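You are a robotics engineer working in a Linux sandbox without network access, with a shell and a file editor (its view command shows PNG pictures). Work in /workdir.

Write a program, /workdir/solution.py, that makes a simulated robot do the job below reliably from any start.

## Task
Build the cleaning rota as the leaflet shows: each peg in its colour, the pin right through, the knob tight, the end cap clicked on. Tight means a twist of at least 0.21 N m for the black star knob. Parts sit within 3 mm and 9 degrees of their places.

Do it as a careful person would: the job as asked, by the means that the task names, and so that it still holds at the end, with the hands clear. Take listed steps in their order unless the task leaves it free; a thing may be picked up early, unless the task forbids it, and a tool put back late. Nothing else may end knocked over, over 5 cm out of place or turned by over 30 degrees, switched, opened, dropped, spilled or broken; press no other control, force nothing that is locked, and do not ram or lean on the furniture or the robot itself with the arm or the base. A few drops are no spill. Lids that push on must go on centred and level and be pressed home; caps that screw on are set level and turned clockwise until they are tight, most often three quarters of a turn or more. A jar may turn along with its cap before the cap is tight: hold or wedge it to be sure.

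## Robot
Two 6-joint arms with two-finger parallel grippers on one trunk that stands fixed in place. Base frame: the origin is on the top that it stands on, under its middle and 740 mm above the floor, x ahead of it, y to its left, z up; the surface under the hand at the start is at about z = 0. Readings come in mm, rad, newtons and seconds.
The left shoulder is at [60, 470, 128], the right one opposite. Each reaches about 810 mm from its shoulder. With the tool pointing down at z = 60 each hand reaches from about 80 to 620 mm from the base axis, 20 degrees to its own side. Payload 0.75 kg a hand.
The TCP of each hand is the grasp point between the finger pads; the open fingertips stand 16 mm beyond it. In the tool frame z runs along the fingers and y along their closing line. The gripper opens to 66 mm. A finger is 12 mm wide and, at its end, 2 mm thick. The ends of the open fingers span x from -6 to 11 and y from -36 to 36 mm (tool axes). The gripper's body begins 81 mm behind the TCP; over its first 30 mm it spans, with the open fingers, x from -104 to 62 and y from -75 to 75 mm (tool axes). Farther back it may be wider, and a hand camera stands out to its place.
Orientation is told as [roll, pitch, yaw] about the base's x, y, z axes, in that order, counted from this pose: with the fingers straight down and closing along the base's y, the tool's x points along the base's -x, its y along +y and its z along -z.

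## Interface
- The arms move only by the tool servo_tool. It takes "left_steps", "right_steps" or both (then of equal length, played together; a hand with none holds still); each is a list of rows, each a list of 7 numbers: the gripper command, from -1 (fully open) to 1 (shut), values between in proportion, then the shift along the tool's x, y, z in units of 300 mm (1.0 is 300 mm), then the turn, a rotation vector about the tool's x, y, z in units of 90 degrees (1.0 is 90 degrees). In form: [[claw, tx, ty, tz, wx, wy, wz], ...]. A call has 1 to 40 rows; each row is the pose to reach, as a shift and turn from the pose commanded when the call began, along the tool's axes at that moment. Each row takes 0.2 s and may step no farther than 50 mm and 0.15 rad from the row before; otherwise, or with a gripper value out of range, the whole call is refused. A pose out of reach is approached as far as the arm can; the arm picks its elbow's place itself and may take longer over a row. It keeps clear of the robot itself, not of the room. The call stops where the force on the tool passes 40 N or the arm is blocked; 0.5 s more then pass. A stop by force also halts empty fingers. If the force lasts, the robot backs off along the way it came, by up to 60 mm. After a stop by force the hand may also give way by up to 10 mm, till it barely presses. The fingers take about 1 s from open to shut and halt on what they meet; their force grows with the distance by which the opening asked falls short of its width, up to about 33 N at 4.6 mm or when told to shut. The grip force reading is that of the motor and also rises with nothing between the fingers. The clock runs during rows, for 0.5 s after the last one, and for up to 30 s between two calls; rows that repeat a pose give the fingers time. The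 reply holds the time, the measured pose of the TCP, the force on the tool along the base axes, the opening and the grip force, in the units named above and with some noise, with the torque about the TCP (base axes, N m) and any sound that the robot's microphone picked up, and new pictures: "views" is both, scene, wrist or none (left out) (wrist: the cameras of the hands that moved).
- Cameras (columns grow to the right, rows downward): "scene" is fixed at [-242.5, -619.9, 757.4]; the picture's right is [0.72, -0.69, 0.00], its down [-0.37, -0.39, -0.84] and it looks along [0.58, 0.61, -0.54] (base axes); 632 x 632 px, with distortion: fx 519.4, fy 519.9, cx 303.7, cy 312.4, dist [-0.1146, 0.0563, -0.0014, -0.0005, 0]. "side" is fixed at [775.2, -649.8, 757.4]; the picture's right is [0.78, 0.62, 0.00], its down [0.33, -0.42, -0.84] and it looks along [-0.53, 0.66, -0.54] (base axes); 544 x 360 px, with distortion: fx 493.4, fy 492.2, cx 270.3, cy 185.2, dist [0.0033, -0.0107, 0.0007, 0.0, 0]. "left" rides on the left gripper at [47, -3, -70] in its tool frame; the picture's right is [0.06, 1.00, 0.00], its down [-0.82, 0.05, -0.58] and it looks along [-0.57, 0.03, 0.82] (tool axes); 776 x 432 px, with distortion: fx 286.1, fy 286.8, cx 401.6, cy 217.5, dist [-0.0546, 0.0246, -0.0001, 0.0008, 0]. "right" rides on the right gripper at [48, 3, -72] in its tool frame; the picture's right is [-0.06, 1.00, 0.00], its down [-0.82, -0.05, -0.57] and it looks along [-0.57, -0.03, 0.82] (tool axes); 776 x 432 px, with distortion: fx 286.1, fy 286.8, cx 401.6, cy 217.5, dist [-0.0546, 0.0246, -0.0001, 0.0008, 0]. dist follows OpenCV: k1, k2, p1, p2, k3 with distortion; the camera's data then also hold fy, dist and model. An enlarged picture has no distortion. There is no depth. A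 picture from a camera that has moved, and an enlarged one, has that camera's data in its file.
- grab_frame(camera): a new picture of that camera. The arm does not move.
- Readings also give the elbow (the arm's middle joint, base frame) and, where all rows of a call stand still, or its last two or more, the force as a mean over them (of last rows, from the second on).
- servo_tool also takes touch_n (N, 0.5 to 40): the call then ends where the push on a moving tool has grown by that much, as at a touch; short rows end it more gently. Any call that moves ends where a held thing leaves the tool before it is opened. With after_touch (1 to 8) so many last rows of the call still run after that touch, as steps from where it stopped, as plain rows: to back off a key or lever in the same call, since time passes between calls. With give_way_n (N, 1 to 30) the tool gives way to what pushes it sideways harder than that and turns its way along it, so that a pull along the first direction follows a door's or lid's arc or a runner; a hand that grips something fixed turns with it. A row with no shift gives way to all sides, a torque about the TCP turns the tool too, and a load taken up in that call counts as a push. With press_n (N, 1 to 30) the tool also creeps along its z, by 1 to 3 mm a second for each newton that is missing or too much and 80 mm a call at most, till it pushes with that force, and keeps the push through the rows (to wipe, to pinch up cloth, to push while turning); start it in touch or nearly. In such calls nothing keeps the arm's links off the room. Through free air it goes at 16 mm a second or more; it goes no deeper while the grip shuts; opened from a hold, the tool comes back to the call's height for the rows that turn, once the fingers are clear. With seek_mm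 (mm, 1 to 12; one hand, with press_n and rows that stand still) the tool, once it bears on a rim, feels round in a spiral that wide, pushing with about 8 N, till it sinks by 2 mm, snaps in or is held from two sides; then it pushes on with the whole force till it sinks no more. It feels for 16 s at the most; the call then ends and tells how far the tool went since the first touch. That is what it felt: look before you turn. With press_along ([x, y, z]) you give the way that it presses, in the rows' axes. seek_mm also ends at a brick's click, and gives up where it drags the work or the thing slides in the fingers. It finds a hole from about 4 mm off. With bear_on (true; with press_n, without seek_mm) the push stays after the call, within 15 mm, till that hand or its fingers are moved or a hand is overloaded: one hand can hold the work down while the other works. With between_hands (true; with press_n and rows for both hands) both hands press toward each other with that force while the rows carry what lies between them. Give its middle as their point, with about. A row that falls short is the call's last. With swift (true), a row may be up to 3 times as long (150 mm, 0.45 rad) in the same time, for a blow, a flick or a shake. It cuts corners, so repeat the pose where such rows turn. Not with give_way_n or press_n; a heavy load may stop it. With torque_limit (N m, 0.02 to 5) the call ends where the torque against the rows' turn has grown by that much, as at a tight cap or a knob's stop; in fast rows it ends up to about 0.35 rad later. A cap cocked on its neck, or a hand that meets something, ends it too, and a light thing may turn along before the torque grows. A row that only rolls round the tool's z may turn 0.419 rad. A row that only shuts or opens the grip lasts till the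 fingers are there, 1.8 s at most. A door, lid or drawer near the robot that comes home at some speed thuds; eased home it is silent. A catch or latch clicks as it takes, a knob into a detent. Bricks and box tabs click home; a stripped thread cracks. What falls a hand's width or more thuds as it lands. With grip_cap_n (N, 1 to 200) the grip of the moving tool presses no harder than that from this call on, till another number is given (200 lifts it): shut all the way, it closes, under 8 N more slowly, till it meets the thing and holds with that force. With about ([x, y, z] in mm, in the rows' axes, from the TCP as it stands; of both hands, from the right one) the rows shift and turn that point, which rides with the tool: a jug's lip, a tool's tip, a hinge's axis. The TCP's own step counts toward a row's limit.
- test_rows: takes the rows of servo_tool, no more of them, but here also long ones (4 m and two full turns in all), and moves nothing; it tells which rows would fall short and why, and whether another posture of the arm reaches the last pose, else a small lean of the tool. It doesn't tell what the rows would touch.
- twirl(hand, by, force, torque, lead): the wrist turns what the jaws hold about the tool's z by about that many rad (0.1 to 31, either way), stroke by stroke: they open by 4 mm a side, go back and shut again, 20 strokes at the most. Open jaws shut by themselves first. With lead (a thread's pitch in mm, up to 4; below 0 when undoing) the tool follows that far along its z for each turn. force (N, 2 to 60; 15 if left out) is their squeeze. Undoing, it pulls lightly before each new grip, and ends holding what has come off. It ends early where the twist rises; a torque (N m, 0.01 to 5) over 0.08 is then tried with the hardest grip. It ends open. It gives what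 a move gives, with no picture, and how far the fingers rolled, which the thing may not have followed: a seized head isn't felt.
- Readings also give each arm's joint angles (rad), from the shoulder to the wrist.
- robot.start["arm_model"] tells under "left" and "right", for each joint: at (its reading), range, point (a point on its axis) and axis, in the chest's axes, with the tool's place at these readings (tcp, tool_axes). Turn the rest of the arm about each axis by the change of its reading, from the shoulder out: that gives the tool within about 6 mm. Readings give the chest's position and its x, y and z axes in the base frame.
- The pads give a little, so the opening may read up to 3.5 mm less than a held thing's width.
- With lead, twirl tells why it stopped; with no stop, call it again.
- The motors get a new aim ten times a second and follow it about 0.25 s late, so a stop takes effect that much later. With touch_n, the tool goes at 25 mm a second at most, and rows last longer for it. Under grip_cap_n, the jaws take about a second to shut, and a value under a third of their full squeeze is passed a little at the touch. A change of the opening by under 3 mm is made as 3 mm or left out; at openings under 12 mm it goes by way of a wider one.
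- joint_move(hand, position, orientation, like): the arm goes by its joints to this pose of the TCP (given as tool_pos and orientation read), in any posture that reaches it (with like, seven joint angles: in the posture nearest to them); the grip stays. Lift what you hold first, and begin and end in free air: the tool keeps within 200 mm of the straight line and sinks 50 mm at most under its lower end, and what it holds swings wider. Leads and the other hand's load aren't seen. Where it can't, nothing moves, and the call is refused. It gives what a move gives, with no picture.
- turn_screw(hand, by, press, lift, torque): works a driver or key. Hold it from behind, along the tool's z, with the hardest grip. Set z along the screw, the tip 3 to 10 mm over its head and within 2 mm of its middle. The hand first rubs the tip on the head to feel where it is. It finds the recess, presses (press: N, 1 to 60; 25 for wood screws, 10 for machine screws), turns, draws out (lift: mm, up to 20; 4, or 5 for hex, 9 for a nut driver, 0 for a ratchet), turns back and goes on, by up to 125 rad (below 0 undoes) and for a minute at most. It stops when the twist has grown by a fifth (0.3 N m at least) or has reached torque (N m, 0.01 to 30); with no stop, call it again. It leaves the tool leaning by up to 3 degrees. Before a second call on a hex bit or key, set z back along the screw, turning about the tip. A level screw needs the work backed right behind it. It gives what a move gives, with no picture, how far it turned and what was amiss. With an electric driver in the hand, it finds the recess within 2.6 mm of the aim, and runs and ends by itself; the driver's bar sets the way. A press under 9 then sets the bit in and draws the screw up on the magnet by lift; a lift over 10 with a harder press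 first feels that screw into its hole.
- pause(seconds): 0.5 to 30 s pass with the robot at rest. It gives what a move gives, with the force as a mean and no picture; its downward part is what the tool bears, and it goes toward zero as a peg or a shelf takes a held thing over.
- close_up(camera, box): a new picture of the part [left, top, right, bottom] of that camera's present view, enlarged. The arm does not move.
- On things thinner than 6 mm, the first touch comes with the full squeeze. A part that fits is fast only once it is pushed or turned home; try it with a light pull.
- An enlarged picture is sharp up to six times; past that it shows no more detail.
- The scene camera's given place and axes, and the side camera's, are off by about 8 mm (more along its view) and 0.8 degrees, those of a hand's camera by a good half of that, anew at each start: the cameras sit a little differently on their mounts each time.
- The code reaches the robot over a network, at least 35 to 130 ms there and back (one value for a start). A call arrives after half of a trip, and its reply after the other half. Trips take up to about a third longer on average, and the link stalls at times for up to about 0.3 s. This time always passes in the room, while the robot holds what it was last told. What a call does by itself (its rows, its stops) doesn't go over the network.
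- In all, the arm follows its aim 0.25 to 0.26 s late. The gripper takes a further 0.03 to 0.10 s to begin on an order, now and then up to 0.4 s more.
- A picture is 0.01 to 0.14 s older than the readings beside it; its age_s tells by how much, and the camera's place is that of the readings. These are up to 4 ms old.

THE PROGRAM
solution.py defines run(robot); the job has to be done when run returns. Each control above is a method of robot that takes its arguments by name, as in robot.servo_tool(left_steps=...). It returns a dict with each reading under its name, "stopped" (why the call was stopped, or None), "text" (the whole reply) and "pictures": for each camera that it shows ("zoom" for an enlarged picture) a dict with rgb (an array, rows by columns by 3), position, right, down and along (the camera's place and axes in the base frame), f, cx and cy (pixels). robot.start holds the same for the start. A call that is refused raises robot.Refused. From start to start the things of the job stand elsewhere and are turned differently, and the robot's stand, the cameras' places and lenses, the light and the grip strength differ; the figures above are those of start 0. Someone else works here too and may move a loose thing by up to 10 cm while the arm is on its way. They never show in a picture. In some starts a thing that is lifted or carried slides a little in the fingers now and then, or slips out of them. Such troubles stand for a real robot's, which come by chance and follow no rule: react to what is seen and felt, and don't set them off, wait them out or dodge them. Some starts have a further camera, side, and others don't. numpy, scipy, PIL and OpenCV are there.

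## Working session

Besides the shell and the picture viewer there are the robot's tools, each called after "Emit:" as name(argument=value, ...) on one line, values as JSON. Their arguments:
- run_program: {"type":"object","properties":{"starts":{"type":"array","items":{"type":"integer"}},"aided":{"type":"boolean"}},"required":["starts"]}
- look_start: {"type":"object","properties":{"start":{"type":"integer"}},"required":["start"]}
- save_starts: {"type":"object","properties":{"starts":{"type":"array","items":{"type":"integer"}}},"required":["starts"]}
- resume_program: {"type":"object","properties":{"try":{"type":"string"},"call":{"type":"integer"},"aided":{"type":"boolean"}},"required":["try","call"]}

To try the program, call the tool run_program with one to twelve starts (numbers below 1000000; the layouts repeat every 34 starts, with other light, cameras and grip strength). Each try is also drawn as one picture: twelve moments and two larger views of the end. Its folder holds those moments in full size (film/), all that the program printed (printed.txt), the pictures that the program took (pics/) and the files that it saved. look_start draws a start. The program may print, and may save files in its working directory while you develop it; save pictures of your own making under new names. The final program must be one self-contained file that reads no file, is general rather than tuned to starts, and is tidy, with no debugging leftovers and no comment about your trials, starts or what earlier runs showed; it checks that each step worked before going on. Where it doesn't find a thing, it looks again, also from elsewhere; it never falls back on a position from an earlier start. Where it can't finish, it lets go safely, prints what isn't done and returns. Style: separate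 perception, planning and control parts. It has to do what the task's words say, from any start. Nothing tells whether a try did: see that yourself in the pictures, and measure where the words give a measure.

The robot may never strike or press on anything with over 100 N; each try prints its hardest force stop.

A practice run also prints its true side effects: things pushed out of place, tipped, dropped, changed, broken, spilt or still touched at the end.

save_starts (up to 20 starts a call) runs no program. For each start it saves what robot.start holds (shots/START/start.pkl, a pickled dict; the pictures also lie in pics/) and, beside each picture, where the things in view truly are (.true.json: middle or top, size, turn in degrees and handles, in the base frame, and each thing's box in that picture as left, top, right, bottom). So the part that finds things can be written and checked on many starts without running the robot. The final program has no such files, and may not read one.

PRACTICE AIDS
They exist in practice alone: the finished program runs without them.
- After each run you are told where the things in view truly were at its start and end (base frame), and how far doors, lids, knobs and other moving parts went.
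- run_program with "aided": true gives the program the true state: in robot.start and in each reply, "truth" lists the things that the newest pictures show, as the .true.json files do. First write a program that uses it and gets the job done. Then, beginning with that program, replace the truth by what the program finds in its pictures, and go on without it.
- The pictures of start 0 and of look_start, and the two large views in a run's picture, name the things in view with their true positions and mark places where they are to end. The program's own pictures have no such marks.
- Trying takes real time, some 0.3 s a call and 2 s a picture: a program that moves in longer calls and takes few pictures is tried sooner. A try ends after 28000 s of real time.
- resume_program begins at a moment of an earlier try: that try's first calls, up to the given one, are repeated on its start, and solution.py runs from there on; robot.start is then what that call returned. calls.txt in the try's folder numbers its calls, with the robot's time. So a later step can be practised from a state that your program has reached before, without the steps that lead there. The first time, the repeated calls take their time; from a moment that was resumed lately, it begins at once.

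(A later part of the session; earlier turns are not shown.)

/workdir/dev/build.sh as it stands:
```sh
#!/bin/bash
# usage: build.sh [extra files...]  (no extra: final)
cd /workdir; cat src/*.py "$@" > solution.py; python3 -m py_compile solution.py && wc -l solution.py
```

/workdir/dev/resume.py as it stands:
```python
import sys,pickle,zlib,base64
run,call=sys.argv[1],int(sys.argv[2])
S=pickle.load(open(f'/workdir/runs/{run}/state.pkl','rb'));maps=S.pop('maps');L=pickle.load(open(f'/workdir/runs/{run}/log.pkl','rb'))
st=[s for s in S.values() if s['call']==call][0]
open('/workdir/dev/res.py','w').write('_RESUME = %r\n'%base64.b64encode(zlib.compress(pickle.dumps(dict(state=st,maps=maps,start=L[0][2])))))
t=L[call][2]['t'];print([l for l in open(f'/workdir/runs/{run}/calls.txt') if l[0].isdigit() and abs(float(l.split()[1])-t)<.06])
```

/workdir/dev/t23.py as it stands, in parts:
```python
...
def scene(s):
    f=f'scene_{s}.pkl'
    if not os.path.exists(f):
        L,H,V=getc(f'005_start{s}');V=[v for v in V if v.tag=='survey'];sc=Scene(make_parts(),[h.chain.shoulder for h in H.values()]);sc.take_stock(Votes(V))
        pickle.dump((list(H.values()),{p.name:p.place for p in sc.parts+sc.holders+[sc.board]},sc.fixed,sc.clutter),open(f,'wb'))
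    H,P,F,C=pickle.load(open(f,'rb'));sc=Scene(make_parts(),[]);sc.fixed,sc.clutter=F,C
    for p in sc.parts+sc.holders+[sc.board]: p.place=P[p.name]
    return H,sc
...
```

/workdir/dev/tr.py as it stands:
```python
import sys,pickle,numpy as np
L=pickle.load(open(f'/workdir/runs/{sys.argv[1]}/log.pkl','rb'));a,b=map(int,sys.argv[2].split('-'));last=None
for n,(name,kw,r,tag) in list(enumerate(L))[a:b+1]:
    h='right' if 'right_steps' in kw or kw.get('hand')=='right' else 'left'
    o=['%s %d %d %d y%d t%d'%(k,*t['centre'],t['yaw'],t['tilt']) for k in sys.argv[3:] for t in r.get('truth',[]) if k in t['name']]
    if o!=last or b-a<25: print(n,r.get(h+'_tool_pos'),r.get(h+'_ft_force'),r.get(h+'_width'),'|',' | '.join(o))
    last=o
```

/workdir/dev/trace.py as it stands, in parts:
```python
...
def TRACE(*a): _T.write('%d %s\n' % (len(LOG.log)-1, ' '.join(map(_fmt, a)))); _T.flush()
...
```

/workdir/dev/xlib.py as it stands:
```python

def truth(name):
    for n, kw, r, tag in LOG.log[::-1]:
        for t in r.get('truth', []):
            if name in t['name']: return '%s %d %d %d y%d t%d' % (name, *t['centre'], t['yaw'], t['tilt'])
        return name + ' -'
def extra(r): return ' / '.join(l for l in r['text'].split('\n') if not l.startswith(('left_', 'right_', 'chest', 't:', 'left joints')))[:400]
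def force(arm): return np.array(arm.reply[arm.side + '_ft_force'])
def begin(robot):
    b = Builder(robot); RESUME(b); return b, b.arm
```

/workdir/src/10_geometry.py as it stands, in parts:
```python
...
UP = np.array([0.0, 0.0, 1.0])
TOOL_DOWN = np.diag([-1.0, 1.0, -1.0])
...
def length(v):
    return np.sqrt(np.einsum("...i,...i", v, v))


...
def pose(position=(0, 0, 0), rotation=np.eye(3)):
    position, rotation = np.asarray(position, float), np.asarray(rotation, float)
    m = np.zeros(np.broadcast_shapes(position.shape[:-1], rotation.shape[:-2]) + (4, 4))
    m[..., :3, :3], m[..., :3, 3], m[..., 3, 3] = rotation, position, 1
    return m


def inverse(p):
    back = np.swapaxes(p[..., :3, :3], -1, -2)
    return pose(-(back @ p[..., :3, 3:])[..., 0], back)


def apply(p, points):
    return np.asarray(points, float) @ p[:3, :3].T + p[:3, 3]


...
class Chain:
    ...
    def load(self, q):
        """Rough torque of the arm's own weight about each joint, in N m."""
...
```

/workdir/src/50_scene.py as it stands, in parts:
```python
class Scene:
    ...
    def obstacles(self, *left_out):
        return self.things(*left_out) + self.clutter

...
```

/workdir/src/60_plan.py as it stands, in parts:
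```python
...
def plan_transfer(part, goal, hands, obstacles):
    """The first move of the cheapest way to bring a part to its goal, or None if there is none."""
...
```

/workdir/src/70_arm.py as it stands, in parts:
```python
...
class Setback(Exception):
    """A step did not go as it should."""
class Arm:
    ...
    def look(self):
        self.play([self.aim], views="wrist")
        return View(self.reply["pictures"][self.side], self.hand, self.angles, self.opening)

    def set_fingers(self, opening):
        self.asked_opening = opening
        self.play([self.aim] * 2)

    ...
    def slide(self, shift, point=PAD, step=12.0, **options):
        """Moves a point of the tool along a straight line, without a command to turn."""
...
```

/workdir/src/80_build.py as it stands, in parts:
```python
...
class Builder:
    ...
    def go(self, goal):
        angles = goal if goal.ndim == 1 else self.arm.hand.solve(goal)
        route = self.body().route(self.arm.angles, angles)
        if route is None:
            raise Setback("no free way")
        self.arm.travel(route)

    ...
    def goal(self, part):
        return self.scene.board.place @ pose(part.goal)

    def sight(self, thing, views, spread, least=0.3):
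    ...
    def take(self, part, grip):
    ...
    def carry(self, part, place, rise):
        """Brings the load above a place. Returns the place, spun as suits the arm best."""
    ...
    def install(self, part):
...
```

```bash
cd /workdir && python3 dev/tr.py 013_start0 10-55 disc red\ room orange yellow green | cut -d'|' -f2- | cut -c1-200; python3 dev/tr.py 013_start0 52-55 disc purple pointer "lock pin"| cut -c1-200
```

```text
 disc 318 367 40 y-89 t0 | red room 372 345 42 y125 t0 | orange 341 313 41 y-77 t0 | yellow 296 313 41 y-120 t0 | green 265 344 41 y-60 t0
 disc 318 367 40 y-90 t0 | red room 372 345 41 y125 t0 | orange 341 313 41 y-77 t0 | yellow 296 313 41 y-120 t0 | green 264 344 41 y-60 t0
 disc 318 367 40 y-89 t0 | red room 372 345 41 y125 t0 | orange 341 313 41 y-77 t0 | yellow 296 313 41 y-120 t0 | green 265 343 41 y-60 t0
 disc 318 367 40 y-89 t0 | red room 372 345 42 y125 t0 | orange 341 313 41 y-77 t0 | yellow 296 313 41 y-120 t0 | green 265 343 41 y-60 t0
 disc 318 367 40 y-89 t0 | red room 372 345 42 y125 t0 | orange 341 313 41 y-76 t0 | yellow 296 313 41 y-120 t0 | green 265 343 41 y-60 t0
 disc 317 367 40 y-88 t0 | red room 372 346 41 y126 t0 | orange 342 314 41 y-75 t0 | yellow 297 313 41 y-118 t0 | green 265 342 42 y-58 t0
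 disc 318 367 40 y-88 t0 | red room 373 346 41 y127 t0 | orange 343 314 41 y-75 t0 | yellow 298 313 41 y-118 t0 | green 265 342 41 y-58 t0
 disc 318 367 40 y-87 t0 | red room 373 346 41 y127 t0 | orange 343 314 41 y-75 t0 | yellow 298 312 41 y-118 t0 | green 265 342 41 y-58 t0
 disc 318 367 40 y-87 t0 | red room 373 347 41 y127 t0 | orange 343 314 41 y-75 t0 | yellow 298 312 41 y-118 t0 | green 265 341 41 y-58 t0
 disc 318 367 40 y-87 t0 | red room 373 347 42 y127 t0 | orange 343 314 42 y-75 t0 | yellow 298 312 42 y-118 t0 | green 265 342 41 y-58 t0
 disc 318 366 40 y-87 t0 | red room 373 346 42 y127 t0 | orange 343 313 42 y-75 t0 | yellow 298 312 42 y-118 t0 | green 266 341 42 y-58 t0
 disc 318 366 40 y-87 t0 | red room 373 347 41 y127 t0 | orange 344 314 41 y-75 t0 | yellow 299 312 41 y-118 t0 | green 266 341 41 y-58 t0
 disc 318 366 40 y-87 t0 | red room 373 346 41 y127 t0 | orange 343 314 41 y-75 t0 | yellow 298 312 41 y-118 t0 | green 266 341 41 y-58 t0
 disc 318 366 40 y-88 t0 | red room 373 346 41 y127 t0 | orange 343 314 41 y-75 t0 | yellow 298 312 41 y-118 t0 | green 266 342 41 y-58 t0
 disc 318 367 40 y-88 t0 | red room 373 346 42 y126 t0 | orange 343 314 42 y-75 t0 | yellow 298 313 42 y-118 t0 | green 266 342 41 y-58 t0
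 disc 318 367 40 y-87 t0 | red room 373 347 42 y127 t0 | orange 343 314 41 y-75 t0 | yellow 298 313 41 y-118 t0 | green 266 342 41 y-58 t0
 disc 318 367 40 y-87 t0 | red room 373 348 41 y127 t0 | orange 344 314 41 y-74 t0 | yellow 299 313 41 y-117 t0 | green 266 341 41 y-57 t0
 disc 318 367 40 y-87 t0 | red room 373 348 42 y127 t0 | orange 344 315 41 y-74 t0 | yellow 299 313 41 y-117 t0 | green 266 341 41 y-57 t0
 disc 318 367 40 y-86 t0 | red room 373 348 42 y128 t0 | orange 344 315 41 y-74 t0 | yellow 299 313 41 y-117 t0 | green 266 341 41 y-57 t0
 disc 318 367 40 y-85 t0 | red room 373 349 41 y129 t0 | orange 345 316 41 y-73 t0 | yellow 300 313 41 y-116 t0 | green 266 341 42 y-56 t0
 disc 319 368 40 y-89 t2 | red room 365 375 49 y-159 t92 | orange 343 311 52 y-77 t13 | yellow 297 313 46 y-122 t7 | green 266 344 43 y-107 t2
 disc 318 367 41 y-90 t3 | red room 389 403 48 y46 t91 | orange 340 315 51 y33 t78 | yellow 320 227 11 y105 t79 | green 265 345 42 y-146 t3
52 [292.8, 416.3, 82.5] [6.3, -0.2, 1.9] 19.4 | disc 318 367 40 y-85 t0 | purple 291 418 64 y61 t1 | pointer 294 364 57 y-81 t10 | lock pin 286 363 48 y-99 t7
53 [293.2, 415.7, 78.3] [1.4, 0.4, 4.3] 19.4 | disc 318 367 40 y-85 t0 | purple 291 417 60 y61 t1 | pointer 294 364 57 y-81 t10 | lock pin 286 363 48 y-99 t7
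54 [293.0, 416.3, 73.6] [0.7, -1.4, 5.4] 19.4 | disc 319 368 40 y-89 t2 | purple 291 418 56 y61 t2 | pointer 294 366 56 y-87 t10 | lock pin 286 366 48 y-99 t2
55 [293.0, 415.9, 71.2] [1.0, 0.7, 6.4] 19.4 | disc 318 367 41 y-90 t3 | purple 292 417 55 y62 t1 | pointer 294 367 57 y-88 t10 | lock pin 286 366 48 y-96 t2
```

```bash
cd /workdir && cat > dev/xa.py <<'E'

def _run(robot):
    b, arm = begin(robot)
    b.check_load = lambda v: None
    part = b.part['purple peg']; disc = b.part['disc']
    def others(): return [t['tilt'] for t in arm.reply['truth'] if t['name'].split()[0] in ('orange', 'yellow', 'green') or 'red room' in t['name']]
    tr = plan_transfer(part, b.goal(part), b.hands[:1], b.scene.obstacles(part))
    b.take(part, tr.grip)
    place = b.carry(part, b.goal(part), part.entry + 12)
    foot = arm.load.place[:3, 3]
    k = 0
    for off in (0, 1, 1.5, 2, 2.5, 3, 4):
        for d in range(4 if off else 1):
            k += 1; a = k * 1.75
            b.sight(disc, [arm.look()], [1.5, 1.5, 0.7, 0.1, 0.1, 1.5], 0.2)
            spot = apply(disc.place, np.subtract(part.goal, disc.goal)); o = off * np.array([np.cos(a), np.sin(a), 0])
            for h in (8, 4.5, 1.5):
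                miss = spot + o + (h + part.entry) * UP - apply(arm.tool, foot)
                arm.slide(miss * [1 if h > 5 else 0.6, 1 if h > 5 else 0.6, 1], foot, 4)
            out = [apply(arm.tool, foot) - spot - part.entry * UP, truth('disc')[5:]]
            arm.set_fingers(27)
            TRACE('off', o[:2], *out, truth('purple'), truth('disc')[5:], others(), extra(arm.reply))
            t = truth('purple').split()
            if max(others(), default=0) > 30 or int(t[-1][1:]) > 15: return
            if int(t[3]) < 44:
                arm.slide(spot + 4 * UP - apply(arm.tool, foot), foot, 6); arm.slide(spot - apply(arm.tool, foot), foot, 6)
                arm.set_fingers(0)
                foot = apply(inverse(arm.tool), spot) * [1, 0, 1]
            else: arm.set_fingers(0)
            arm.slide(((spot - apply(arm.tool, foot))[2] + part.entry + 12) * UP, foot, 6)
E
bash dev/build.sh dev/trace.py dev/xlib.py dev/xa.py dev/res.py
```

```text
1492 solution.py
```

Emit:
resume_program(try="009_start0", call=250, aided=true)

```text
start 0: the program ran to its end; ended at 493 s after 40 calls; force stops 0; side effects: none; picture: runs/014_start0/film.png
truly, at the start (base frame, mm): rota board middle [328.0, 367.0, 55.0], turned -89.0 degrees; flat spacer middle [160.0, -46.0, 4.0], turned -175.0 degrees; rota disc middle [236.0, 622.0, 14.0], turned -61.0 degrees; red room peg middle [321.0, 72.0, 26.0], turned -90.0 degrees; orange room peg middle [369.0, 118.0, 26.0], turned -90.0 degrees; yellow room peg middle [321.0, 164.0, 26.0], turned -90.0 degrees; green room peg middle [333.0, -40.0, 20.0], turned 119.0 degrees; blue room peg middle [369.0, 72.0, 26.0], turned -90.0 degrees; purple room peg middle [267.0, 210.0, 20.0], turned 39.0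 degrees; black room peg middle [320.0, 207.0, 20.0], turned 96.0 degrees; white room peg middle [369.0, 26.0, 26.0], turned -90.0 degrees; red pointer middle [430.0, 675.0, 4.0], turned -118.0 degrees; lock pin middle [415.0, -35.0, 7.0], turned 80.0 degrees; tall collar middle [251.0, 167.0, 10.0], turned -4.0 degrees; title plate middle [430.0, 124.0, 31.0], turned -90.0 degrees; black star knob middle [226.0, 53.0, 8.0], turned 11.0 degrees
truly, at the end (base frame, mm): rota board middle [329.0, 368.0, 55.0], turned -89.0 degrees; rota disc middle [318.0, 367.0, 40.0], turned -87.0 degrees; red room peg middle [405.0, 313.0, 29.0], turned -140.0 degrees; orange room peg middle [344.0, 315.0, 42.0], turned 149.0 degrees; yellow room peg middle [300.0, 313.0, 42.0], turned -114.0 degrees; green room peg middle [267.0, 342.0, 41.0], turned 15.0 degrees; blue room peg middle [368.0, 73.0, 26.0], turned -90.0 degrees; purple room peg middle [293.0, 419.0, 43.0], turned 61.0 degrees; black room peg middle [320.0, 207.0, 20.0], turned 96.0 degrees; white room peg middle [368.0, 27.0, 26.0], turned -90.0 degrees; red pointer middle [295.0, 364.0, 57.0], turned -81.0 degrees; lock pin middle [286.0, 364.0, 47.0], turned -104.0 degrees; tall collar middle [251.0, 167.0, 10.0], turned -4.0 degrees; title plate middle [430.0, 124.0, 31.0], turned -90.0 degrees; black star knob middle [226.0, 53.0, 8.0], turned 11.0 degrees; end cap middle [409.0, 588.0, 8.0], turned 82.0 degrees
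```

```bash
cd /workdir && cat runs/014_start0/trace.txt | grep -v "sight disc" | cut -c1-250
```

```text
2   sight purple peg #1 s0.78 v0.63 [-0.4 0.1 0 0 0 0]
4   bring 1 [0.4 -0.1 0.1]
5   shut 19.4 [-0.8 0.2 0]
13 off [0 0] [0.9 -0.3 2.7] 318 367 40 y-89 t0 purple 295 420 42 y59 t0 318 367 40 y-89 t0 [0, 0, 0, 0] 
22 off [-0.9 -0.4] [-0.9 -0.3 1.1] 318 367 40 y-89 t0 purple 295 420 42 y55 t0 318 367 40 y-89 t0 [0, 0, 0, 0] 
31 off [0.5 -0.9] [0.5 -0.8 2.2] 317 367 40 y-88 t0 purple 294 421 42 y63 t0 318 367 40 y-88 t0 [0, 0, 0, 0] 
40 off [0.8 0.7] [0.6 0.7 1.2] 318 367 40 y-88 t0 purple 293 420 44 y56 t6 319 368 40 y-88 t0 [89, 9, 1, 6] 
40 END cpu 2 mem 190
```

```bash
cd /workdir && python3 dev/tr.py 014_start0 33-40 board spacer disc pointer "lock pin" red\ room purple | cut -c1-260; python3 dev/tr.py 013_start0 52-55 board spacer | cut -c1-200;  python3 dev/tr.py 009_start0 268-272 board spacer | cut -c1-200; python3 -c "import mujoco" 2>&1 | tail -1
```

```text
33 [293.9, 419.5, 58.0] [1.2, -0.2, 5.7] 27.4 | board 328 367 55 y-89 t0 | disc 318 367 40 y-88 t0 | pointer 294 365 57 y-85 t10 | lock pin 286 365 48 y-100 t4 | red room 372 347 42 y126 t0 | purple 294 421 42 y63 t0
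34 [293.4, 419.3, 57.0] [1.6, 0.1, 4.5] 19.4 | board 328 367 55 y-89 t0 | disc 318 367 40 y-88 t1 | pointer 294 365 57 y-85 t10 | lock pin 286 365 48 y-100 t4 | red room 372 347 42 y126 t1 | purple 293 420 41 y63 t0
35 [294.1, 419.8, 83.8] [1.0, -0.5, -6.9] 19.4 | board 328 367 55 y-89 t0 | disc 318 367 40 y-88 t0 | pointer 294 365 57 y-84 t10 | lock pin 286 365 48 y-100 t5 | red room 373 347 42 y126 t0 | purple 294 421 68 y63 t1
36 [294.1, 419.8, 84.3] [0.5, 0.8, -6.4] 19.4 | board 328 367 55 y-89 t0 | disc 318 367 40 y-88 t0 | pointer 294 365 57 y-84 t10 | lock pin 286 365 48 y-100 t5 | red room 373 347 42 y126 t0 | purple 294 421 68 y63 t1
37 [293.6, 420.3, 81.6] [8.6, -1.3, 0.9] 19.4 | board 328 367 55 y-89 t0 | disc 318 367 40 y-88 t0 | pointer 294 365 57 y-84 t10 | lock pin 286 365 48 y-100 t5 | red room 373 347 42 y126 t0 | purple 294 421 66 y64 t1
38 [294.2, 420.0, 77.9] [1.3, -0.1, 5.3] 19.4 | board 328 367 55 y-89 t0 | disc 318 367 40 y-88 t0 | pointer 294 365 57 y-84 t10 | lock pin 286 365 48 y-100 t5 | red room 373 347 42 y126 t0 | purple 294 421 62 y64 t0
39 [293.9, 420.3, 74.2] [1.3, 0.6, 4.7] 19.4 | board 328 367 55 y-89 t0 | disc 318 367 40 y-88 t0 | pointer 294 365 57 y-84 t10 | lock pin 286 365 48 y-100 t5 | red room 373 347 42 y126 t0 | purple 294 421 58 y64 t0
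40 [293.9, 420.3, 74.2] [-0.9, 1.4, 0.4] 27.4 | board 329 368 55 y-89 t0 | disc 319 368 40 y-88 t0 | pointer 295 365 57 y-84 t9 | lock pin 286 365 48 y-104 t5 | red room 405 318 29 y-140 t89 | purple 293 420 44 y56 t6
52 [292.8, 416.3, 82.5] [6.3, -0.2, 1.9] 19.4 | board 328 367 55 y-89 t0
53 [293.2, 415.7, 78.3] [1.4, 0.4, 4.3] 19.4 | board 328 367 55 y-89 t0
54 [293.0, 416.3, 73.6] [0.7, -1.4, 5.4] 19.4 | board 328 367 55 y-89 t0
55 [293.0, 415.9, 71.2] [1.0, 0.7, 6.4] 19.4 | board 329 367 55 y-89 t0
268 [262.5, 393.2, 80.7] [-5.1, 0.6, -3.3] 19.4 | board 328 367 55 y-89 t0 | spacer 318 367 22 y-129 t0
269 [262.8, 392.7, 80.6] [-5.8, 0.3, -3.3] 19.4 | board 328 367 55 y-89 t0 | spacer 318 367 22 y-129 t0
270 [263.7, 394.5, 73.5] [1.2, -0.1, 4.5] 19.8 | board 328 367 55 y-89 t0 | spacer 319 367 22 y-132 t1
271 [262.6, 394.4, 63.7] [1.0, -0.2, 5.0] 19.4 | board 327 367 55 y-89 t0 | spacer 318 367 22 y-131 t0
272 [262.6, 394.4, 63.6] [1.1, -0.2, 5.4] 19.4 | board 327 367 55 y-89 t0 | spacer 318 367 22 y-131 t0
```

```bash
cd /workdir && cat > dev/xa.py <<'E'

def _run(robot):
    b, arm = begin(robot)
    disc = b.part['disc']
    def others(r=None): return ' '.join('%d/%d/%d' % (t['centre'][2], t['tilt'], t['yaw']) for t in (r or arm.reply)['truth'] if t['name'].split()[0] in ('orange', 'yellow', 'green', 'lock') or 'red room' in t['name'])
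    spot = apply(disc.place, [-62, 0, 12]); tip = np.array([2, 0, 16.])
    arm.asked_opening = 0
    b.go(pose(spot + 30 * UP, TOOL_DOWN))
    for depth in (0.5, 1, 1, 1.5, 1.5, 2, 2, 2, 3, 3, 3, 4, 4, 4, 5, 5, 6, 6):
        for h in (3, -depth):
            arm.slide(spot + h * UP - apply(arm.tool, tip), tip, 3)
            TRACE(h, apply(arm.tool, tip) - spot, force(arm)[2], truth('disc')[5:], truth('board')[5:14], others(), extra(arm.reply))
        if sum(t['tilt'] > 30 for t in arm.reply['truth']): break
    for k in range(12):
        r = robot.test_rows(left_steps=[[1, 0, 0, 0, 0, 0, 0]])
        if 'truth' in r: TRACE(r.get('t'), truth('disc')[5:], others(r))
E
bash dev/build.sh dev/trace.py dev/xlib.py dev/xa.py dev/res.py
```

```text
1478 solution.py
```

Emit:
resume_program(try="009_start0", call=250, aided=true)

```text
start 0: the program ran to its end; ended at 460 s after 24 calls; force stops 0; side effects: rt disc is still touched; picture: runs/015_start0/film.png
truly, at the start (base frame, mm): rota board middle [328.0, 367.0, 55.0], turned -89.0 degrees; flat spacer middle [160.0, -46.0, 4.0], turned -175.0 degrees; rota disc middle [236.0, 622.0, 14.0], turned -61.0 degrees; red room peg middle [321.0, 72.0, 26.0], turned -90.0 degrees; orange room peg middle [369.0, 118.0, 26.0], turned -90.0 degrees; yellow room peg middle [321.0, 164.0, 26.0], turned -90.0 degrees; green room peg middle [333.0, -40.0, 20.0], turned 119.0 degrees; blue room peg middle [369.0, 72.0, 26.0], turned -90.0 degrees; purple room peg middle [267.0, 210.0, 20.0], turned 39.0 degrees; black room peg middle [320.0, 207.0, 20.0], turned 96.0 degrees; white room peg middle [369.0, 26.0, 26.0], turned -90.0 degrees; red pointer middle [430.0, 675.0, 4.0], turned -118.0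 degrees; lock pin middle [415.0, -35.0, 7.0], turned 80.0 degrees; tall collar middle [251.0, 167.0, 10.0], turned -4.0 degrees; title plate middle [430.0, 124.0, 31.0], turned -90.0 degrees; black star knob middle [226.0, 53.0, 8.0], turned 11.0 degrees
truly, at the end (base frame, mm): rota board middle [328.0, 367.0, 55.0], turned -89.0 degrees; rota disc middle [318.0, 368.0, 40.0], turned -91.0 degrees; red room peg middle [365.0, 238.0, 11.0], turned 79.0 degrees; orange room peg middle [340.0, 314.0, 42.0], turned 146.0 degrees; yellow room peg middle [327.0, 336.0, 49.0], turned -29.0 degrees; green room peg middle [267.0, 351.0, 54.0], turned -16.0 degrees; blue room peg middle [368.0, 73.0, 26.0], turned -90.0 degrees; purple room peg middle [267.0, 210.0, 20.0], turned 39.0 degrees; black room peg middle [292.0, 216.0, 11.0], turned 33.0 degrees; white room peg middle [368.0, 27.0, 26.0], turned -90.0 degrees; red pointer middle [294.0, 369.0, 57.0], turned -95.0 degrees; lock pin middle [286.0, 369.0, 48.0], turned -100.0 degrees; tall collar middle [251.0, 167.0, 10.0], turned -4.0 degrees; title plate middle [430.0, 124.0, 31.0], turned -90.0 degrees; black star knob middle [226.0, 53.0, 8.0], turned 11.0 degrees; end cap middle [409.0, 588.0, 8.0], turned 82.0 degrees
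```

```bash
cd /workdir && cat runs/015_start0/trace.txt | grep -v "sight disc" | cut -c1-250
```

```text
3 3 [-0.2 0.6 3.3] 4.5 318 367 40 y-89 t0  328 367  42/0/125 41/0/-77 41/0/-120 41/0/-60 48/4/-100 
4 -0.5 [0.2 0.5 -0.7] 4.7 318 367 40 y-89 t1  328 367  42/1/125 42/1/-77 42/1/-120 42/1/-60 48/3/-100 
5 3 [-0.7 0.6 2.0] -3.8 318 367 40 y-88 t0  328 367  42/0/126 41/0/-76 41/0/-119 41/0/-59 48/5/-100 
6 -1 [0.8 0 0.1] 4.8 318 367 40 y-88 t0  328 367  42/0/126 41/0/-76 41/0/-119 41/0/-59 48/5/-100 
7 3 [-1.2 -0.9 2.1] -4.9 318 367 40 y-88 t0  328 367  42/0/126 41/0/-76 41/0/-119 41/0/-59 48/5/-100 
8 -1 [0.8 0 -0.1] 4.3 318 367 40 y-88 t0  328 367  42/0/126 42/0/-76 42/0/-119 42/0/-59 48/5/-100 
9 3 [-0.6 0.6 2.3] -4.0 318 367 40 y-88 t0  328 367  42/0/126 41/0/-75 41/0/-118 41/0/-58 48/5/-100 
10 -1.5 [1.1 0.3 -0.6] 7.0 318 367 40 y-88 t1  328 367  42/1/126 42/1/-75 42/1/-118 42/1/-58 48/5/-100 
11 3 [-1.2 0.1 1.5] -5.6 318 368 40 y-90 t0  328 367  15/60/-143 41/0/147 49/90/-27 55/22/-16 48/2/-100 
12 -1.5 [0.9 -0.1 -0.5] 5.9 318 368 40 y-91 t0  328 367  11/90/79 42/0/146 49/90/-29 54/25/-17 48/5/-100 
13 None 318 368 40 y-91 t0 11/90/79 42/0/146 49/90/-29 54/25/-17 48/5/-100
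14 None 318 368 40 y-91 t0 11/90/79 42/0/146 49/90/-29 54/25/-17 48/5/-100
15 None 318 368 40 y-91 t1 11/90/79 42/1/146 49/90/-29 54/25/-17 48/5/-100
16 None 318 368 40 y-91 t1 11/90/79 42/1/146 49/90/-29 54/25/-17 48/5/-100
17 None 318 368 40 y-91 t1 11/90/79 42/1/146 49/90/-29 54/25/-17 48/5/-100
18 None 318 368 40 y-91 t1 11/90/79 42/1/146 49/90/-29 54/25/-16 48/5/-100
19 None 318 368 40 y-91 t1 11/90/79 42/1/146 49/90/-29 54/25/-16 48/5/-100
20 None 318 368 40 y-91 t1 11/90/79 42/1/146 49/90/-29 54/25/-16 48/5/-100
21 None 318 368 40 y-91 t1 11/90/79 42/1/146 49/89/-29 54/25/-16 48/5/-100
22 None 318 368 40 y-91 t1 11/90/79 42/1/146 49/89/-29 54/25/-16 48/5/-100
23 None 318 368 40 y-91 t1 11/90/79 42/1/146 49/89/-29 54/25/-16 48/5/-100
24 None 318 368 40 y-91 t1 11/90/79 42/1/146 49/89/-29 54/25/-16 48/5/-100
24 END cpu 1 mem 97
```

```bash
cd /workdir; python3 dev/resume.py 009_start0 105 && cat > dev/xa.py <<'E'

def SPECIAL(*a): pass
def _run(robot):
    b, arm = begin(robot)
    b.check_load = lambda v: None
    disc = b.part['disc']
    def others(r=None): return ' '.join('%d/%d/%d' % (t['centre'][2], t['tilt'], t['yaw']) for t in (r or arm.reply)['truth'] if t['name'].split()[0] in ('orange', 'yellow') or 'red room' in t['name'])
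    for n in ('red', 'orange', 'yellow'): b.install(b.part[n + ' peg']); TRACE('now', truth('disc'), others())
    spot = apply(disc.place, [-62, 0, 12]); tip = np.array([2, 0, 16.])
    arm.asked_opening = 0
    b.go(pose(spot + 30 * UP, TOOL_DOWN))
    for depth in np.linspace(1, 4, 30):
        for h in (3, -depth):
            arm.slide(spot + h * UP - apply(arm.tool, tip), tip, 3)
        TRACE('now', apply(arm.tool, tip) - spot, force(arm)[2], truth('disc')[5:], truth('board')[5:14], others(), extra(arm.reply))
        if sum(t['tilt'] > 30 for t in arm.reply['truth'] if 'peg' in t['name']): break
E
bash dev/build.sh dev/trace.py dev/xlib.py dev/xa.py dev/res.py
```

```text
['105 218.0 s servo_tool\n']
1478 solution.py
```

Emit:
resume_program(try="009_start0", call=105, aided=true)

```text
start 0: the program ran to its end; ended at 379 s after 123 calls; force stops 0; side effects: rt disc is still touched; picture: runs/016_start0/film.png
truly, at the start (base frame, mm): rota board middle [328.0, 367.0, 55.0], turned -89.0 degrees; flat spacer middle [160.0, -46.0, 4.0], turned -175.0 degrees; rota disc middle [236.0, 622.0, 14.0], turned -61.0 degrees; red room peg middle [321.0, 72.0, 26.0], turned -90.0 degrees; orange room peg middle [369.0, 118.0, 26.0], turned -90.0 degrees; yellow room peg middle [321.0, 164.0, 26.0], turned -90.0 degrees; green room peg middle [333.0, -40.0, 20.0], turned 119.0 degrees; blue room peg middle [369.0, 72.0, 26.0], turned -90.0 degrees; purple room peg middle [267.0, 210.0, 20.0], turned 39.0 degrees; black room peg middle [320.0, 207.0, 20.0], turned 96.0 degrees; white room peg middle [369.0, 26.0, 26.0], turned -90.0 degrees; red pointer middle [430.0, 675.0, 4.0], turned -118.0 degrees; lock pin middle [415.0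, -35.0, 7.0], turned 80.0 degrees; tall collar middle [251.0, 167.0, 10.0], turned -4.0 degrees; title plate middle [430.0, 124.0, 31.0], turned -90.0 degrees; black star knob middle [226.0, 53.0, 8.0], turned 11.0 degrees
truly, at the end (base frame, mm): rota board middle [328.0, 367.0, 55.0], turned -89.0 degrees; flat spacer middle [318.0, 366.0, 22.0], turned -125.0 degrees; rota disc middle [318.0, 367.0, 41.0], turned -72.0 degrees; red room peg middle [377.0, 363.0, 42.0], turned -46.0 degrees; orange room peg middle [357.0, 323.0, 45.0], turned -51.0 degrees; yellow room peg middle [314.0, 310.0, 46.0], turned -85.0 degrees; green room peg middle [333.0, -40.0, 20.0], turned 119.0 degrees; blue room peg middle [368.0, 72.0, 26.0], turned -90.0 degrees; purple room peg middle [267.0, 210.0, 20.0], turned 39.0 degrees; black room peg middle [320.0, 207.0, 20.0], turned 96.0 degrees; white room peg middle [369.0, 26.0, 26.0], turned -90.0 degrees; red pointer middle [430.0, 675.0, 4.0], turned -118.0 degrees; lock pin middle [415.0, -35.0, 7.0], turned 80.0 degrees; tall collar middle [251.0, 167.0, 10.0], turned -4.0 degrees; title plate middle [430.0, 124.0, 31.0], turned -90.0 degrees; black star knob middle [226.0, 53.0, 8.0], turned 11.0 degrees
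```

```bash
cd /workdir && cat runs/016_start0/trace.txt | grep  "now\|CRASH\|Error" | cut -c1-250
```

```text
21 now disc 318 367 40 y-89 t0 41/0/-63 26/0/-90 26/0/-90
39 now disc 318 367 40 y-89 t0 41/0/-63 41/0/-68 26/0/-90
61 now disc 318 367 40 y-88 t0 41/0/-62 41/0/-67 41/0/-101
65 now [0.1 -0.3 -0.8] 5.0 319 367 40 y-88 t1  328 367  42/1/-61 43/1/-66 43/1/-100 
67 now [0.4 0.3 -0.7] 5.0 319 367 40 y-87 t1  328 367  42/1/-61 42/1/-66 43/1/-100 
69 now [1.0 -0.3 -0.3] 5.4 319 367 40 y-86 t0  328 367  42/0/-60 42/0/-65 42/0/-99 
71 now [1.9 0.2 -0.1] 5.1 319 367 40 y-86 t0  328 367  42/0/-60 42/0/-65 42/0/-99 
73 now [0.3 0 -1.0] 3.9 319 367 40 y-85 t1  328 367  42/1/-59 43/1/-64 43/1/-98 
75 now [0.4 -0.2 -1.0] 4.0 319 367 40 y-85 t1  328 367  42/1/-59 43/1/-64 43/1/-97 
77 now [0.9 0.5 -1.5] 6.2 319 367 40 y-84 t2  328 367  42/2/-58 43/2/-63 44/2/-97 
79 now [0.9 -0.4 -0.8] 5.1 319 367 40 y-84 t1  328 367  42/1/-58 42/1/-63 43/1/-96 
81 now [-0.3 0.6 -1.3] 3.7 319 367 40 y-83 t2  328 367  42/2/-57 43/2/-62 43/2/-96 
83 now [1.4 -0.4 -0.7] 5.4 319 367 40 y-82 t1  328 367  42/1/-56 42/1/-61 42/1/-95 
85 now [0.4 0 -1.2] 4.1 319 367 40 y-82 t2  328 367  42/2/-56 43/2/-61 43/2/-95 
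87 now [-0.3 -0.3 -2.0] 4.3 319 367 41 y-81 t2  328 367  42/2/-55 44/2/-60 45/2/-94 
89 now [1.0 0.3 -0.9] 4.9 319 367 40 y-81 t1  328 367  42/1/-55 42/1/-60 42/1/-94 
91 now [0.7 0.1 -1.5] 6.2 319 367 40 y-80 t2  328 367  42/2/-54 43/2/-59 44/2/-93 
93 now [-0.2 0 -2.2] 4.0 319 367 41 y-80 t3  328 367  42/3/-54 44/3/-59 45/3/-93 
95 now [1.3 0 -1.7] 6.4 319 367 40 y-80 t2  328 367  42/2/-53 44/2/-58 44/2/-92 
97 now [0.5 -0.3 -1.5] 3.6 319 367 40 y-78 t2  328 367  42/2/-52 43/2/-57 44/2/-91 
99 now [-0.7 0.2 -2.8] 4.7 318 367 41 y-78 t3  328 367  43/3/-52 45/3/-57 45/3/-91 
101 now [0.2 0.1 -1.9] 5.1 319 367 41 y-77 t2  328 367  42/2/-51 44/2/-56 45/2/-90 
103 now [2.2 -0.3 -1.2] 5.1 319 367 40 y-77 t2  328 367  42/2/-51 43/2/-56 43/2/-89 
105 now [1.9 -0.6 -2.2] 5.2 319 367 41 y-76 t3  328 367  42/3/-50 44/3/-55 45/3/-89 
107 now [0.4 0.2 -2.4] 4.8 318 367 41 y-75 t3  328 367  42/3/-49 44/3/-54 45/3/-88 
109 now [0.5 0.2 -2.3] 5.9 319 367 41 y-74 t3  328 367  42/3/-48 44/3/-53 45/3/-87 
111 now [0.4 -0.4 -2.9] 5.9 318 367 41 y-74 t3  328 367  42/3/-48 45/3/-53 46/3/-87 
113 now [-0.2 -0.3 -3.0] 6.9 318 367 41 y-73 t4  328 367  42/4/-47 45/4/-52 46/4/-86 
115 now [-0.2 0.7 -3.0] 5.5 318 367 41 y-73 t3  328 367  42/3/-47 45/3/-52 46/3/-86 
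117 now [0.0 -0.4 -2.3] 6.6 318 367 41 y-73 t3  328 367  42/3/-47 44/3/-52 45/3/-86 
119 now [1.4 0.3 -3.2] 11.6 318 367 41 y-74 t4  328 367  42/4/-48 45/4/-53 46/4/-87 
121 now [1.1 0.1 -3.1] 6.9 318 367 41 y-73 t4  328 367  42/4/-47 45/4/-52 46/4/-86 
123 now [0.5 -0.1 -3.0] 5.9 318 367 41 y-72 t4  328 367  42/4/-46 45/4/-51 46/4/-85 
```

```bash
cd /workdir; python3 dev/resume.py 016_start0 61 && cat > dev/xa.py <<'E'

def SPECIAL(*a): pass
def _run(robot):
    b, arm = begin(robot)
    b.check_load = lambda v: None
    disc = b.part['disc']
    def others(r=None): return ' '.join('%d/%d/%d' % (t['centre'][2], t['tilt'], t['yaw']) for t in (r or arm.reply)['truth'] if t['name'].split()[0] in ('orange', 'yellow', 'green', 'lock', 'red'))
    def shake(n):
        spot = apply(disc.place, [-62, 0, 12]); tip = np.array([2, 0, 16.])
        arm.asked_opening = 0
        b.go(pose(spot + 30 * UP, TOOL_DOWN))
        for k, depth in enumerate(np.tile([1.5, 2, 2.5], n)):
            for h in (3, -depth):
                arm.slide(spot + h * UP - apply(arm.tool, tip), tip, 3)
            yaw = int(truth('disc').split()[4][1:])
            if yaw != -89: arm.slide(disc.place[:3, 1] * (yaw + 89) * 1.0, tip)
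            bad = sum(t['tilt'] > 30 for t in arm.reply['truth'] if 'peg' in t['name'])
            if k % 3 == 2 or bad: TRACE('now', k, truth('disc')[5:], truth('board')[5:14], others(), extra(arm.reply))
            if bad: raise Setback('burst')
        arm.slide(50 * UP)
        b.sight(disc, [arm.look()], [1.5, 1.5, 0.7, 0.1, 0.1, 2], 0.2)
    b.install(b.part['green peg']); shake(7)
    b.install(b.part['pointer']); shake(7)
    b.install(b.part['pin']); shake(7)
E
bash dev/build.sh dev/trace.py dev/xlib.py dev/xa.py dev/res.py
```

```text
['166 300.5 s servo_tool\n']
1486 solution.py
```

Emit:
resume_program(try="016_start0", call=166, aided=true)

```text
start 0: the program ran to its end; ended at 340 s after 27 calls; force stops 1, the hardest at 40 N; side effects: rt disc is still touched; picture: runs/017_start0/film.png
truly, at the start (base frame, mm): rota board middle [328.0, 367.0, 55.0], turned -89.0 degrees; flat spacer middle [160.0, -46.0, 4.0], turned -175.0 degrees; rota disc middle [236.0, 622.0, 14.0], turned -61.0 degrees; red room peg middle [321.0, 72.0, 26.0], turned -90.0 degrees; orange room peg middle [369.0, 118.0, 26.0], turned -90.0 degrees; yellow room peg middle [321.0, 164.0, 26.0], turned -90.0 degrees; green room peg middle [333.0, -40.0, 20.0], turned 119.0 degrees; blue room peg middle [369.0, 72.0, 26.0], turned -90.0 degrees; purple room peg middle [267.0, 210.0, 20.0], turned 39.0 degrees; black room peg middle [320.0, 207.0, 20.0], turned 96.0 degrees; white room peg middle [369.0, 26.0, 26.0], turned -90.0 degrees; red pointer middle [430.0, 675.0, 4.0], turned -118.0 degrees; lock pin middle [415.0, -35.0, 7.0], turned 80.0 degrees; tall collar middle [251.0, 167.0, 10.0], turned -4.0 degrees; title plate middle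 [430.0, 124.0, 31.0], turned -90.0 degrees; black star knob middle [226.0, 53.0, 8.0], turned 11.0 degrees
truly, at the end (base frame, mm): rota board middle [328.0, 367.0, 55.0], turned -89.0 degrees; rota disc middle [319.0, 366.0, 40.0], turned -84.0 degrees; red room peg middle [591.0, 795.0, 11.0], turned 66.0 degrees; orange room peg middle [429.0, 260.0, 29.0], turned -101.0 degrees; yellow room peg middle [252.0, 265.0, 29.0], turned 161.0 degrees; green room peg middle [268.0, 340.0, 44.0], turned 160.0 degrees; blue room peg middle [368.0, 72.0, 26.0], turned -90.0 degrees; purple room peg middle [267.0, 210.0, 20.0], turned 39.0 degrees; black room peg middle [320.0, 207.0, 20.0], turned 96.0 degrees; white room peg middle [369.0, 26.0, 26.0], turned -90.0 degrees; red pointer middle [430.0, 675.0, 4.0], turned -118.0 degrees; lock pin middle [415.0, -35.0, 7.0], turned 80.0 degrees; tall collar middle [251.0, 167.0, 10.0], turned -4.0 degrees; title plate middle [430.0, 124.0, 31.0], turned -90.0 degrees; black star knob middle [226.0, 53.0, 8.0], turned 11.0 degrees; end cap middle [409.0, 588.0, 8.0], turned 82.0 degrees
Traceback (most recent call last):
  File "solution.py", line 1447, in run
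    try: _run(LOG)
         ~~~~^^^^^
  File "solution.py", line 1483, in _run
    b.install(b.part['green peg']); shake(7)
                                    ~~~~~^^^
  File "solution.py", line 1480, in shake
    if bad: raise Setback('burst')
            ^^^^^^^^^^^^^^^^^^^^^^
<run_path>.Setback: burst
```

```bash
cd /workdir && cat runs/017_start0/trace.txt | grep  "now\|CRASH\|Error\|Setback\|left\|right" | cut -c1-250
```

```text
0 GREEN PEG left -15.0 True t300 cpu1
26 STOP stopped in row 3 (left hand): the force on the tool passed its limit at 40 N (the readings are from after the stop); the commanded pose is now the measured one
27 now 0 319 366 40 y-85 t2  328 367  11/91/66 29/90/-101 29/90/161 46/8/153 4/0/-118 7/84/80 stops so far: 1, the hardest at 40 N
27 CRASH Traceback (most recent call last):
    if bad: raise Setback('burst')
<run_path>.Setback: burst
```

```bash
cd /workdir && python3 dev/tr.py 017_start0 14-27 spacer disc green red\ room orange yellow | cut -c1-260;  python3 dev/tr.py 016_start0 60-66 spacer disc red\ room | cut -c1-260
```

```text
14 [262.1, 341.2, 79.8] [1.1, -0.6, 5.4] 19.4 | disc 318 367 40 y-88 t0 | green 267 343 59 y150 t0 | red room 373 346 41 y-62 t0 | orange 343 314 41 y-67 t0 | yellow 298 312 41 y-101 t0
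15 [261.1, 340.6, 79.4] [-3.3, 3.4, -0.2] 19.4 | disc 318 367 40 y-88 t0 | green 266 343 59 y150 t0 | red room 373 346 41 y-62 t0 | orange 343 314 41 y-67 t0 | yellow 298 312 41 y-101 t0
16 [262.0, 341.3, 80.0] [-4.3, 3.3, -2.7] 19.4 | disc 318 367 40 y-88 t0 | green 267 343 59 y150 t1 | red room 373 346 41 y-62 t0 | orange 343 314 41 y-67 t0 | yellow 298 312 41 y-101 t0
17 [262.1, 341.2, 79.8] [-5.0, 4.4, -2.3] 19.4 | disc 318 367 40 y-88 t0 | green 267 343 59 y150 t1 | red room 373 346 41 y-62 t0 | orange 343 314 41 y-67 t0 | yellow 298 312 41 y-101 t0
18 [261.6, 339.8, 71.9] [-0.2, -0.5, 4.6] 19.4 | disc 317 366 40 y-88 t0 | green 266 342 51 y149 t5 | red room 389 354 66 y159 t52 | orange 375 294 64 y-126 t104 | yellow 303 312 51 y40 t22
19 [262.1, 341.2, 61.9] [-1.7, -0.9, 6.3] 19.4 | disc 318 367 40 y-88 t2 | green 266 343 41 y149 t5 | red room 476 581 11 y62 t90 | orange 429 260 29 y-101 t90 | yellow 303 312 50 y39 t21
20 [262.1, 341.3, 61.7] [-0.8, -0.7, 4.9] 19.4 | disc 318 367 40 y-89 t2 | green 266 343 41 y149 t5 | red room 529 679 11 y62 t90 | orange 429 260 29 y-101 t90 | yellow 302 312 50 y39 t21
21 [262.1, 341.2, 61.8] [-2.0, 1.5, -1.0] 30.4 | disc 318 367 40 y-89 t0 | green 265 344 41 y147 t0 | red room 590 794 11 y65 t90 | orange 429 260 29 y-101 t90 | yellow 303 313 51 y39 t22
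22 [263.9, 341.6, 107.0] [1.7, -1.1, -7.0] 30.4 | disc 318 367 40 y-89 t0 | green 265 344 41 y147 t0 | red room 591 795 11 y66 t91 | orange 429 260 29 y-101 t90 | yellow 303 313 51 y39 t22
23 [264.0, 341.5, 107.2] [1.7, -0.3, -6.8] 30.4 | disc 318 367 40 y-89 t0 | green 265 344 41 y147 t0 | red room 591 795 11 y66 t91 | orange 429 260 29 y-101 t90 | yellow 303 313 51 y39 t22
24 [316.3, 426.6, 66.6] [1.5, 0.2, 4.3] 0.0 | disc 318 367 40 y-89 t0 | green 265 344 41 y147 t0 | red room 591 795 11 y66 t91 | orange 429 260 29 y-101 t90 | yellow 303 313 51 y39 t22
25 [318.7, 426.9, 57.6] [0.8, -0.3, 4.3] 0.0 | disc 318 367 40 y-89 t0 | green 265 344 41 y147 t0 | red room 591 795 11 y66 t91 | orange 429 260 29 y-101 t90 | yellow 303 313 51 y39 t22
26 [317.8, 427.0, 53.1] [0.6, -0.7, -1.6] 0.0 | disc 318 366 40 y-82 t2 | green 269 337 42 y126 t3 | red room 591 795 11 y66 t91 | orange 429 260 29 y-101 t90 | yellow 250 264 29 y161 t70
27 [325.5, 426.7, 52.9] [-7.1, 0.4, -0.1] 0.0 | disc 319 366 40 y-85 t2 | green 266 341 46 y153 t8 | red room 591 795 11 y66 t91 | orange 429 260 29 y-101 t90 | yellow 252 265 29 y161 t90
60 [297.8, 308.4, 104.9] [0.8, -1.1, -7.9] 30.4 | spacer 318 367 22 y-128 t0 | disc 318 367 40 y-88 t0 | red room 373 346 41 y-62 t0
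61 [297.9, 308.4, 105.1] [1.0, -0.4, -6.5] 30.4 | spacer 318 367 22 y-128 t0 | disc 318 367 40 y-88 t0 | red room 373 346 41 y-62 t0
62 [316.0, 428.1, 68.0] [1.3, -0.1, 5.4] 0.0 | spacer 318 367 22 y-128 t0 | disc 318 367 40 y-88 t0 | red room 373 346 41 y-62 t0
63 [315.5, 428.3, 67.5] [0.3, -0.4, 5.0] 0.0 | spacer 318 367 22 y-128 t0 | disc 318 367 40 y-88 t0 | red room 373 346 41 y-62 t0
64 [319.9, 427.6, 56.6] [1.9, -1.5, 4.8] 0.0 | spacer 318 367 22 y-128 t0 | disc 318 367 40 y-88 t0 | red room 373 346 41 y-62 t0
65 [319.3, 428.4, 53.4] [2.4, -0.8, 5.0] 0.0 | spacer 318 367 22 y-128 t1 | disc 319 367 40 y-88 t1 | red room 374 347 42 y-61 t1
66 [318.6, 428.5, 56.3] [-3.2, 0.7, -4.0] 0.0 | spacer 318 367 22 y-128 t0 | disc 319 367 40 y-87 t0 | red room 374 348 41 y-61 t0
```

```bash
cd /workdir; python3 dev/resume.py 012_start0 61 && cat > dev/xa.py <<'E'

def _run(robot):
    b, arm = begin(robot)
    b.check_load = lambda v: None
    part = b.part['purple peg']; disc = b.part['disc']
    def others(): return ' '.join('%d/%d' % (t['tilt'], t['yaw']) for t in arm.reply['truth'] if t['name'].split()[0] in ('orange', 'yellow', 'green') or 'red room' in t['name'])
    disc.place = b.goal(disc)
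    tr = plan_transfer(part, b.goal(part), b.hands[:1], b.scene.obstacles(part))
    b.take(part, tr.grip)
    place = b.carry(part, b.goal(part), part.entry + 12)
    foot = arm.load.place[:3, 3]
    k = 0
    for off in (1, 1.5, 2, 2.5, 3, 4):
        for d in range(7):
            k += 1; a = k * 2.4
            b.sight(disc, [arm.look()], [1.5, 1.5, 0.7, 0.1, 0.1, 1.5], 0.2)
            spot = apply(disc.place, np.subtract(part.goal, disc.goal)); o = off * np.array([np.cos(a), np.sin(a), 0])
            for h in (8, 4.5, 1.5):
                miss = spot + o + (h + part.entry) * UP - apply(arm.tool, foot)
                arm.slide(miss * [1 if h > 5 else 0.6, 1 if h > 5 else 0.6, 1], foot, 4)
            m = apply(arm.tool, foot) - spot - part.entry * UP
            if k < 5: arm.look(); robot.close_up(camera='left', box=[272, 110, 532, 255])
            arm.set_fingers(27)
            TRACE('off', length(m[:2]), m, truth('purple'), truth('disc')[5:], others(), extra(arm.reply))
            t = truth('purple').split()
            if int(t[-1][1:]) > 25: return
            if int(t[3]) < 44:
                arm.slide(spot + 4 * UP - apply(arm.tool, foot), foot, 6); arm.slide(spot - apply(arm.tool, foot), foot, 6)
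                arm.set_fingers(0)
                foot = apply(inverse(arm.tool), spot) * [1, 0, 1]
            else: arm.set_fingers(0)
            arm.slide(((spot - apply(arm.tool, foot))[2] + part.entry + 12) * UP, foot, 6)
E
bash dev/build.sh dev/trace.py dev/xlib.py dev/xa.py dev/res.py
```

```text
['442 677.7 s servo_tool\n']
1494 solution.py
```

Emit:
resume_program(try="012_start0", call=442, aided=true)

```text
start 0: the program ran to its end; ended at 699 s after 15 calls; force stops 1, the hardest at 40 N; side effects: none; picture: runs/018_start0/film.png
truly, at the start (base frame, mm): rota board middle [328.0, 367.0, 55.0], turned -89.0 degrees; flat spacer middle [160.0, -46.0, 4.0], turned -175.0 degrees; rota disc middle [236.0, 622.0, 14.0], turned -61.0 degrees; red room peg middle [321.0, 72.0, 26.0], turned -90.0 degrees; orange room peg middle [369.0, 118.0, 26.0], turned -90.0 degrees; yellow room peg middle [321.0, 164.0, 26.0], turned -90.0 degrees; green room peg middle [333.0, -40.0, 20.0], turned 119.0 degrees; blue room peg middle [369.0, 72.0, 26.0], turned -90.0 degrees; purple room peg middle [267.0, 210.0, 20.0], turned 39.0 degrees; black room peg middle [320.0, 207.0, 20.0], turned 96.0 degrees; white room peg middle [369.0, 26.0, 26.0], turned -90.0 degrees; red pointer middle [430.0, 675.0, 4.0], turned -118.0 degrees; lock pin middle [415.0, -35.0, 7.0], turned 80.0 degrees; tall collar middle [251.0, 167.0, 10.0], turned -4.0 degrees; title plate middle [430.0, 124.0, 31.0], turned -90.0 degrees; black star knob middle [226.0, 53.0, 8.0], turned 11.0 degrees
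truly, at the end (base frame, mm): rota board middle [324.0, 367.0, 55.0], turned -91.0 degrees; rota disc middle [313.0, 367.0, 40.0], turned -92.0 degrees; red room peg middle [367.0, 343.0, 41.0], turned 123.0 degrees; orange room peg middle [334.0, 312.0, 41.0], turned -79.0 degrees; yellow room peg middle [289.0, 314.0, 41.0], turned -122.0 degrees; green room peg middle [259.0, 346.0, 41.0], turned -62.0 degrees; blue room peg middle [368.0, 73.0, 26.0], turned -90.0 degrees; purple room peg middle [313.0, 404.0, 48.0], turned 46.0 degrees; black room peg middle [320.0, 207.0, 20.0], turned 96.0 degrees; white room peg middle [368.0, 27.0, 26.0], turned -90.0 degrees; red pointer middle [289.0, 367.0, 58.0], turned -90.0 degrees; lock pin middle [280.0, 367.0, 48.0], turned -106.0 degrees; tall collar middle [315.0, 366.0, 72.0], turned 100.0 degrees; title plate middle [437.0, 365.0, 41.0], turned -91.0 degrees; black star knob middle [314.0, 367.0, 89.0], turned -173.0 degrees; end cap middle [314.0, 367.0, 109.0], turned 52.0 degrees
```

```bash
cd /workdir && cat runs/018_start0/trace.txt | grep -v "sight disc" | cut -c1-250
```

```text
2   sight purple peg #1 s0.78 v0.63 [0 0.1 0 0 0 0]
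4   bring 1 [0.6 0.2 0]
5   shut 19.4 [-0.1 1.0 0.2]
15 off 1.8 [-1.7 0.7 1.0] purple 313 404 48 y46 t90 313 367 40 y-92 t0 0/123 0/-79 0/-122 0/-62 stops so far: 1, the hardest at 40 N
15 END cpu 1 mem 189
```

```bash
cd /workdir; cp $(ls runs/018_start0/pics/*zoom.png | tail -1) /tmp/a.png; cat $(ls runs/018_start0/pics/*zoom.json | tail -1) | tr -d ' \n' | cut -c1-500
```

```text
{"position":[257.1,453.0,146.3],"right":[0.6707,0.7416,-0.0151],"down":[0.602,-0.5323,0.5951],"along":[0.4333,-0.4082,-0.8035],"f":839.9,"cx":387.3,"cy":322.5,"age_s":0.094}
```

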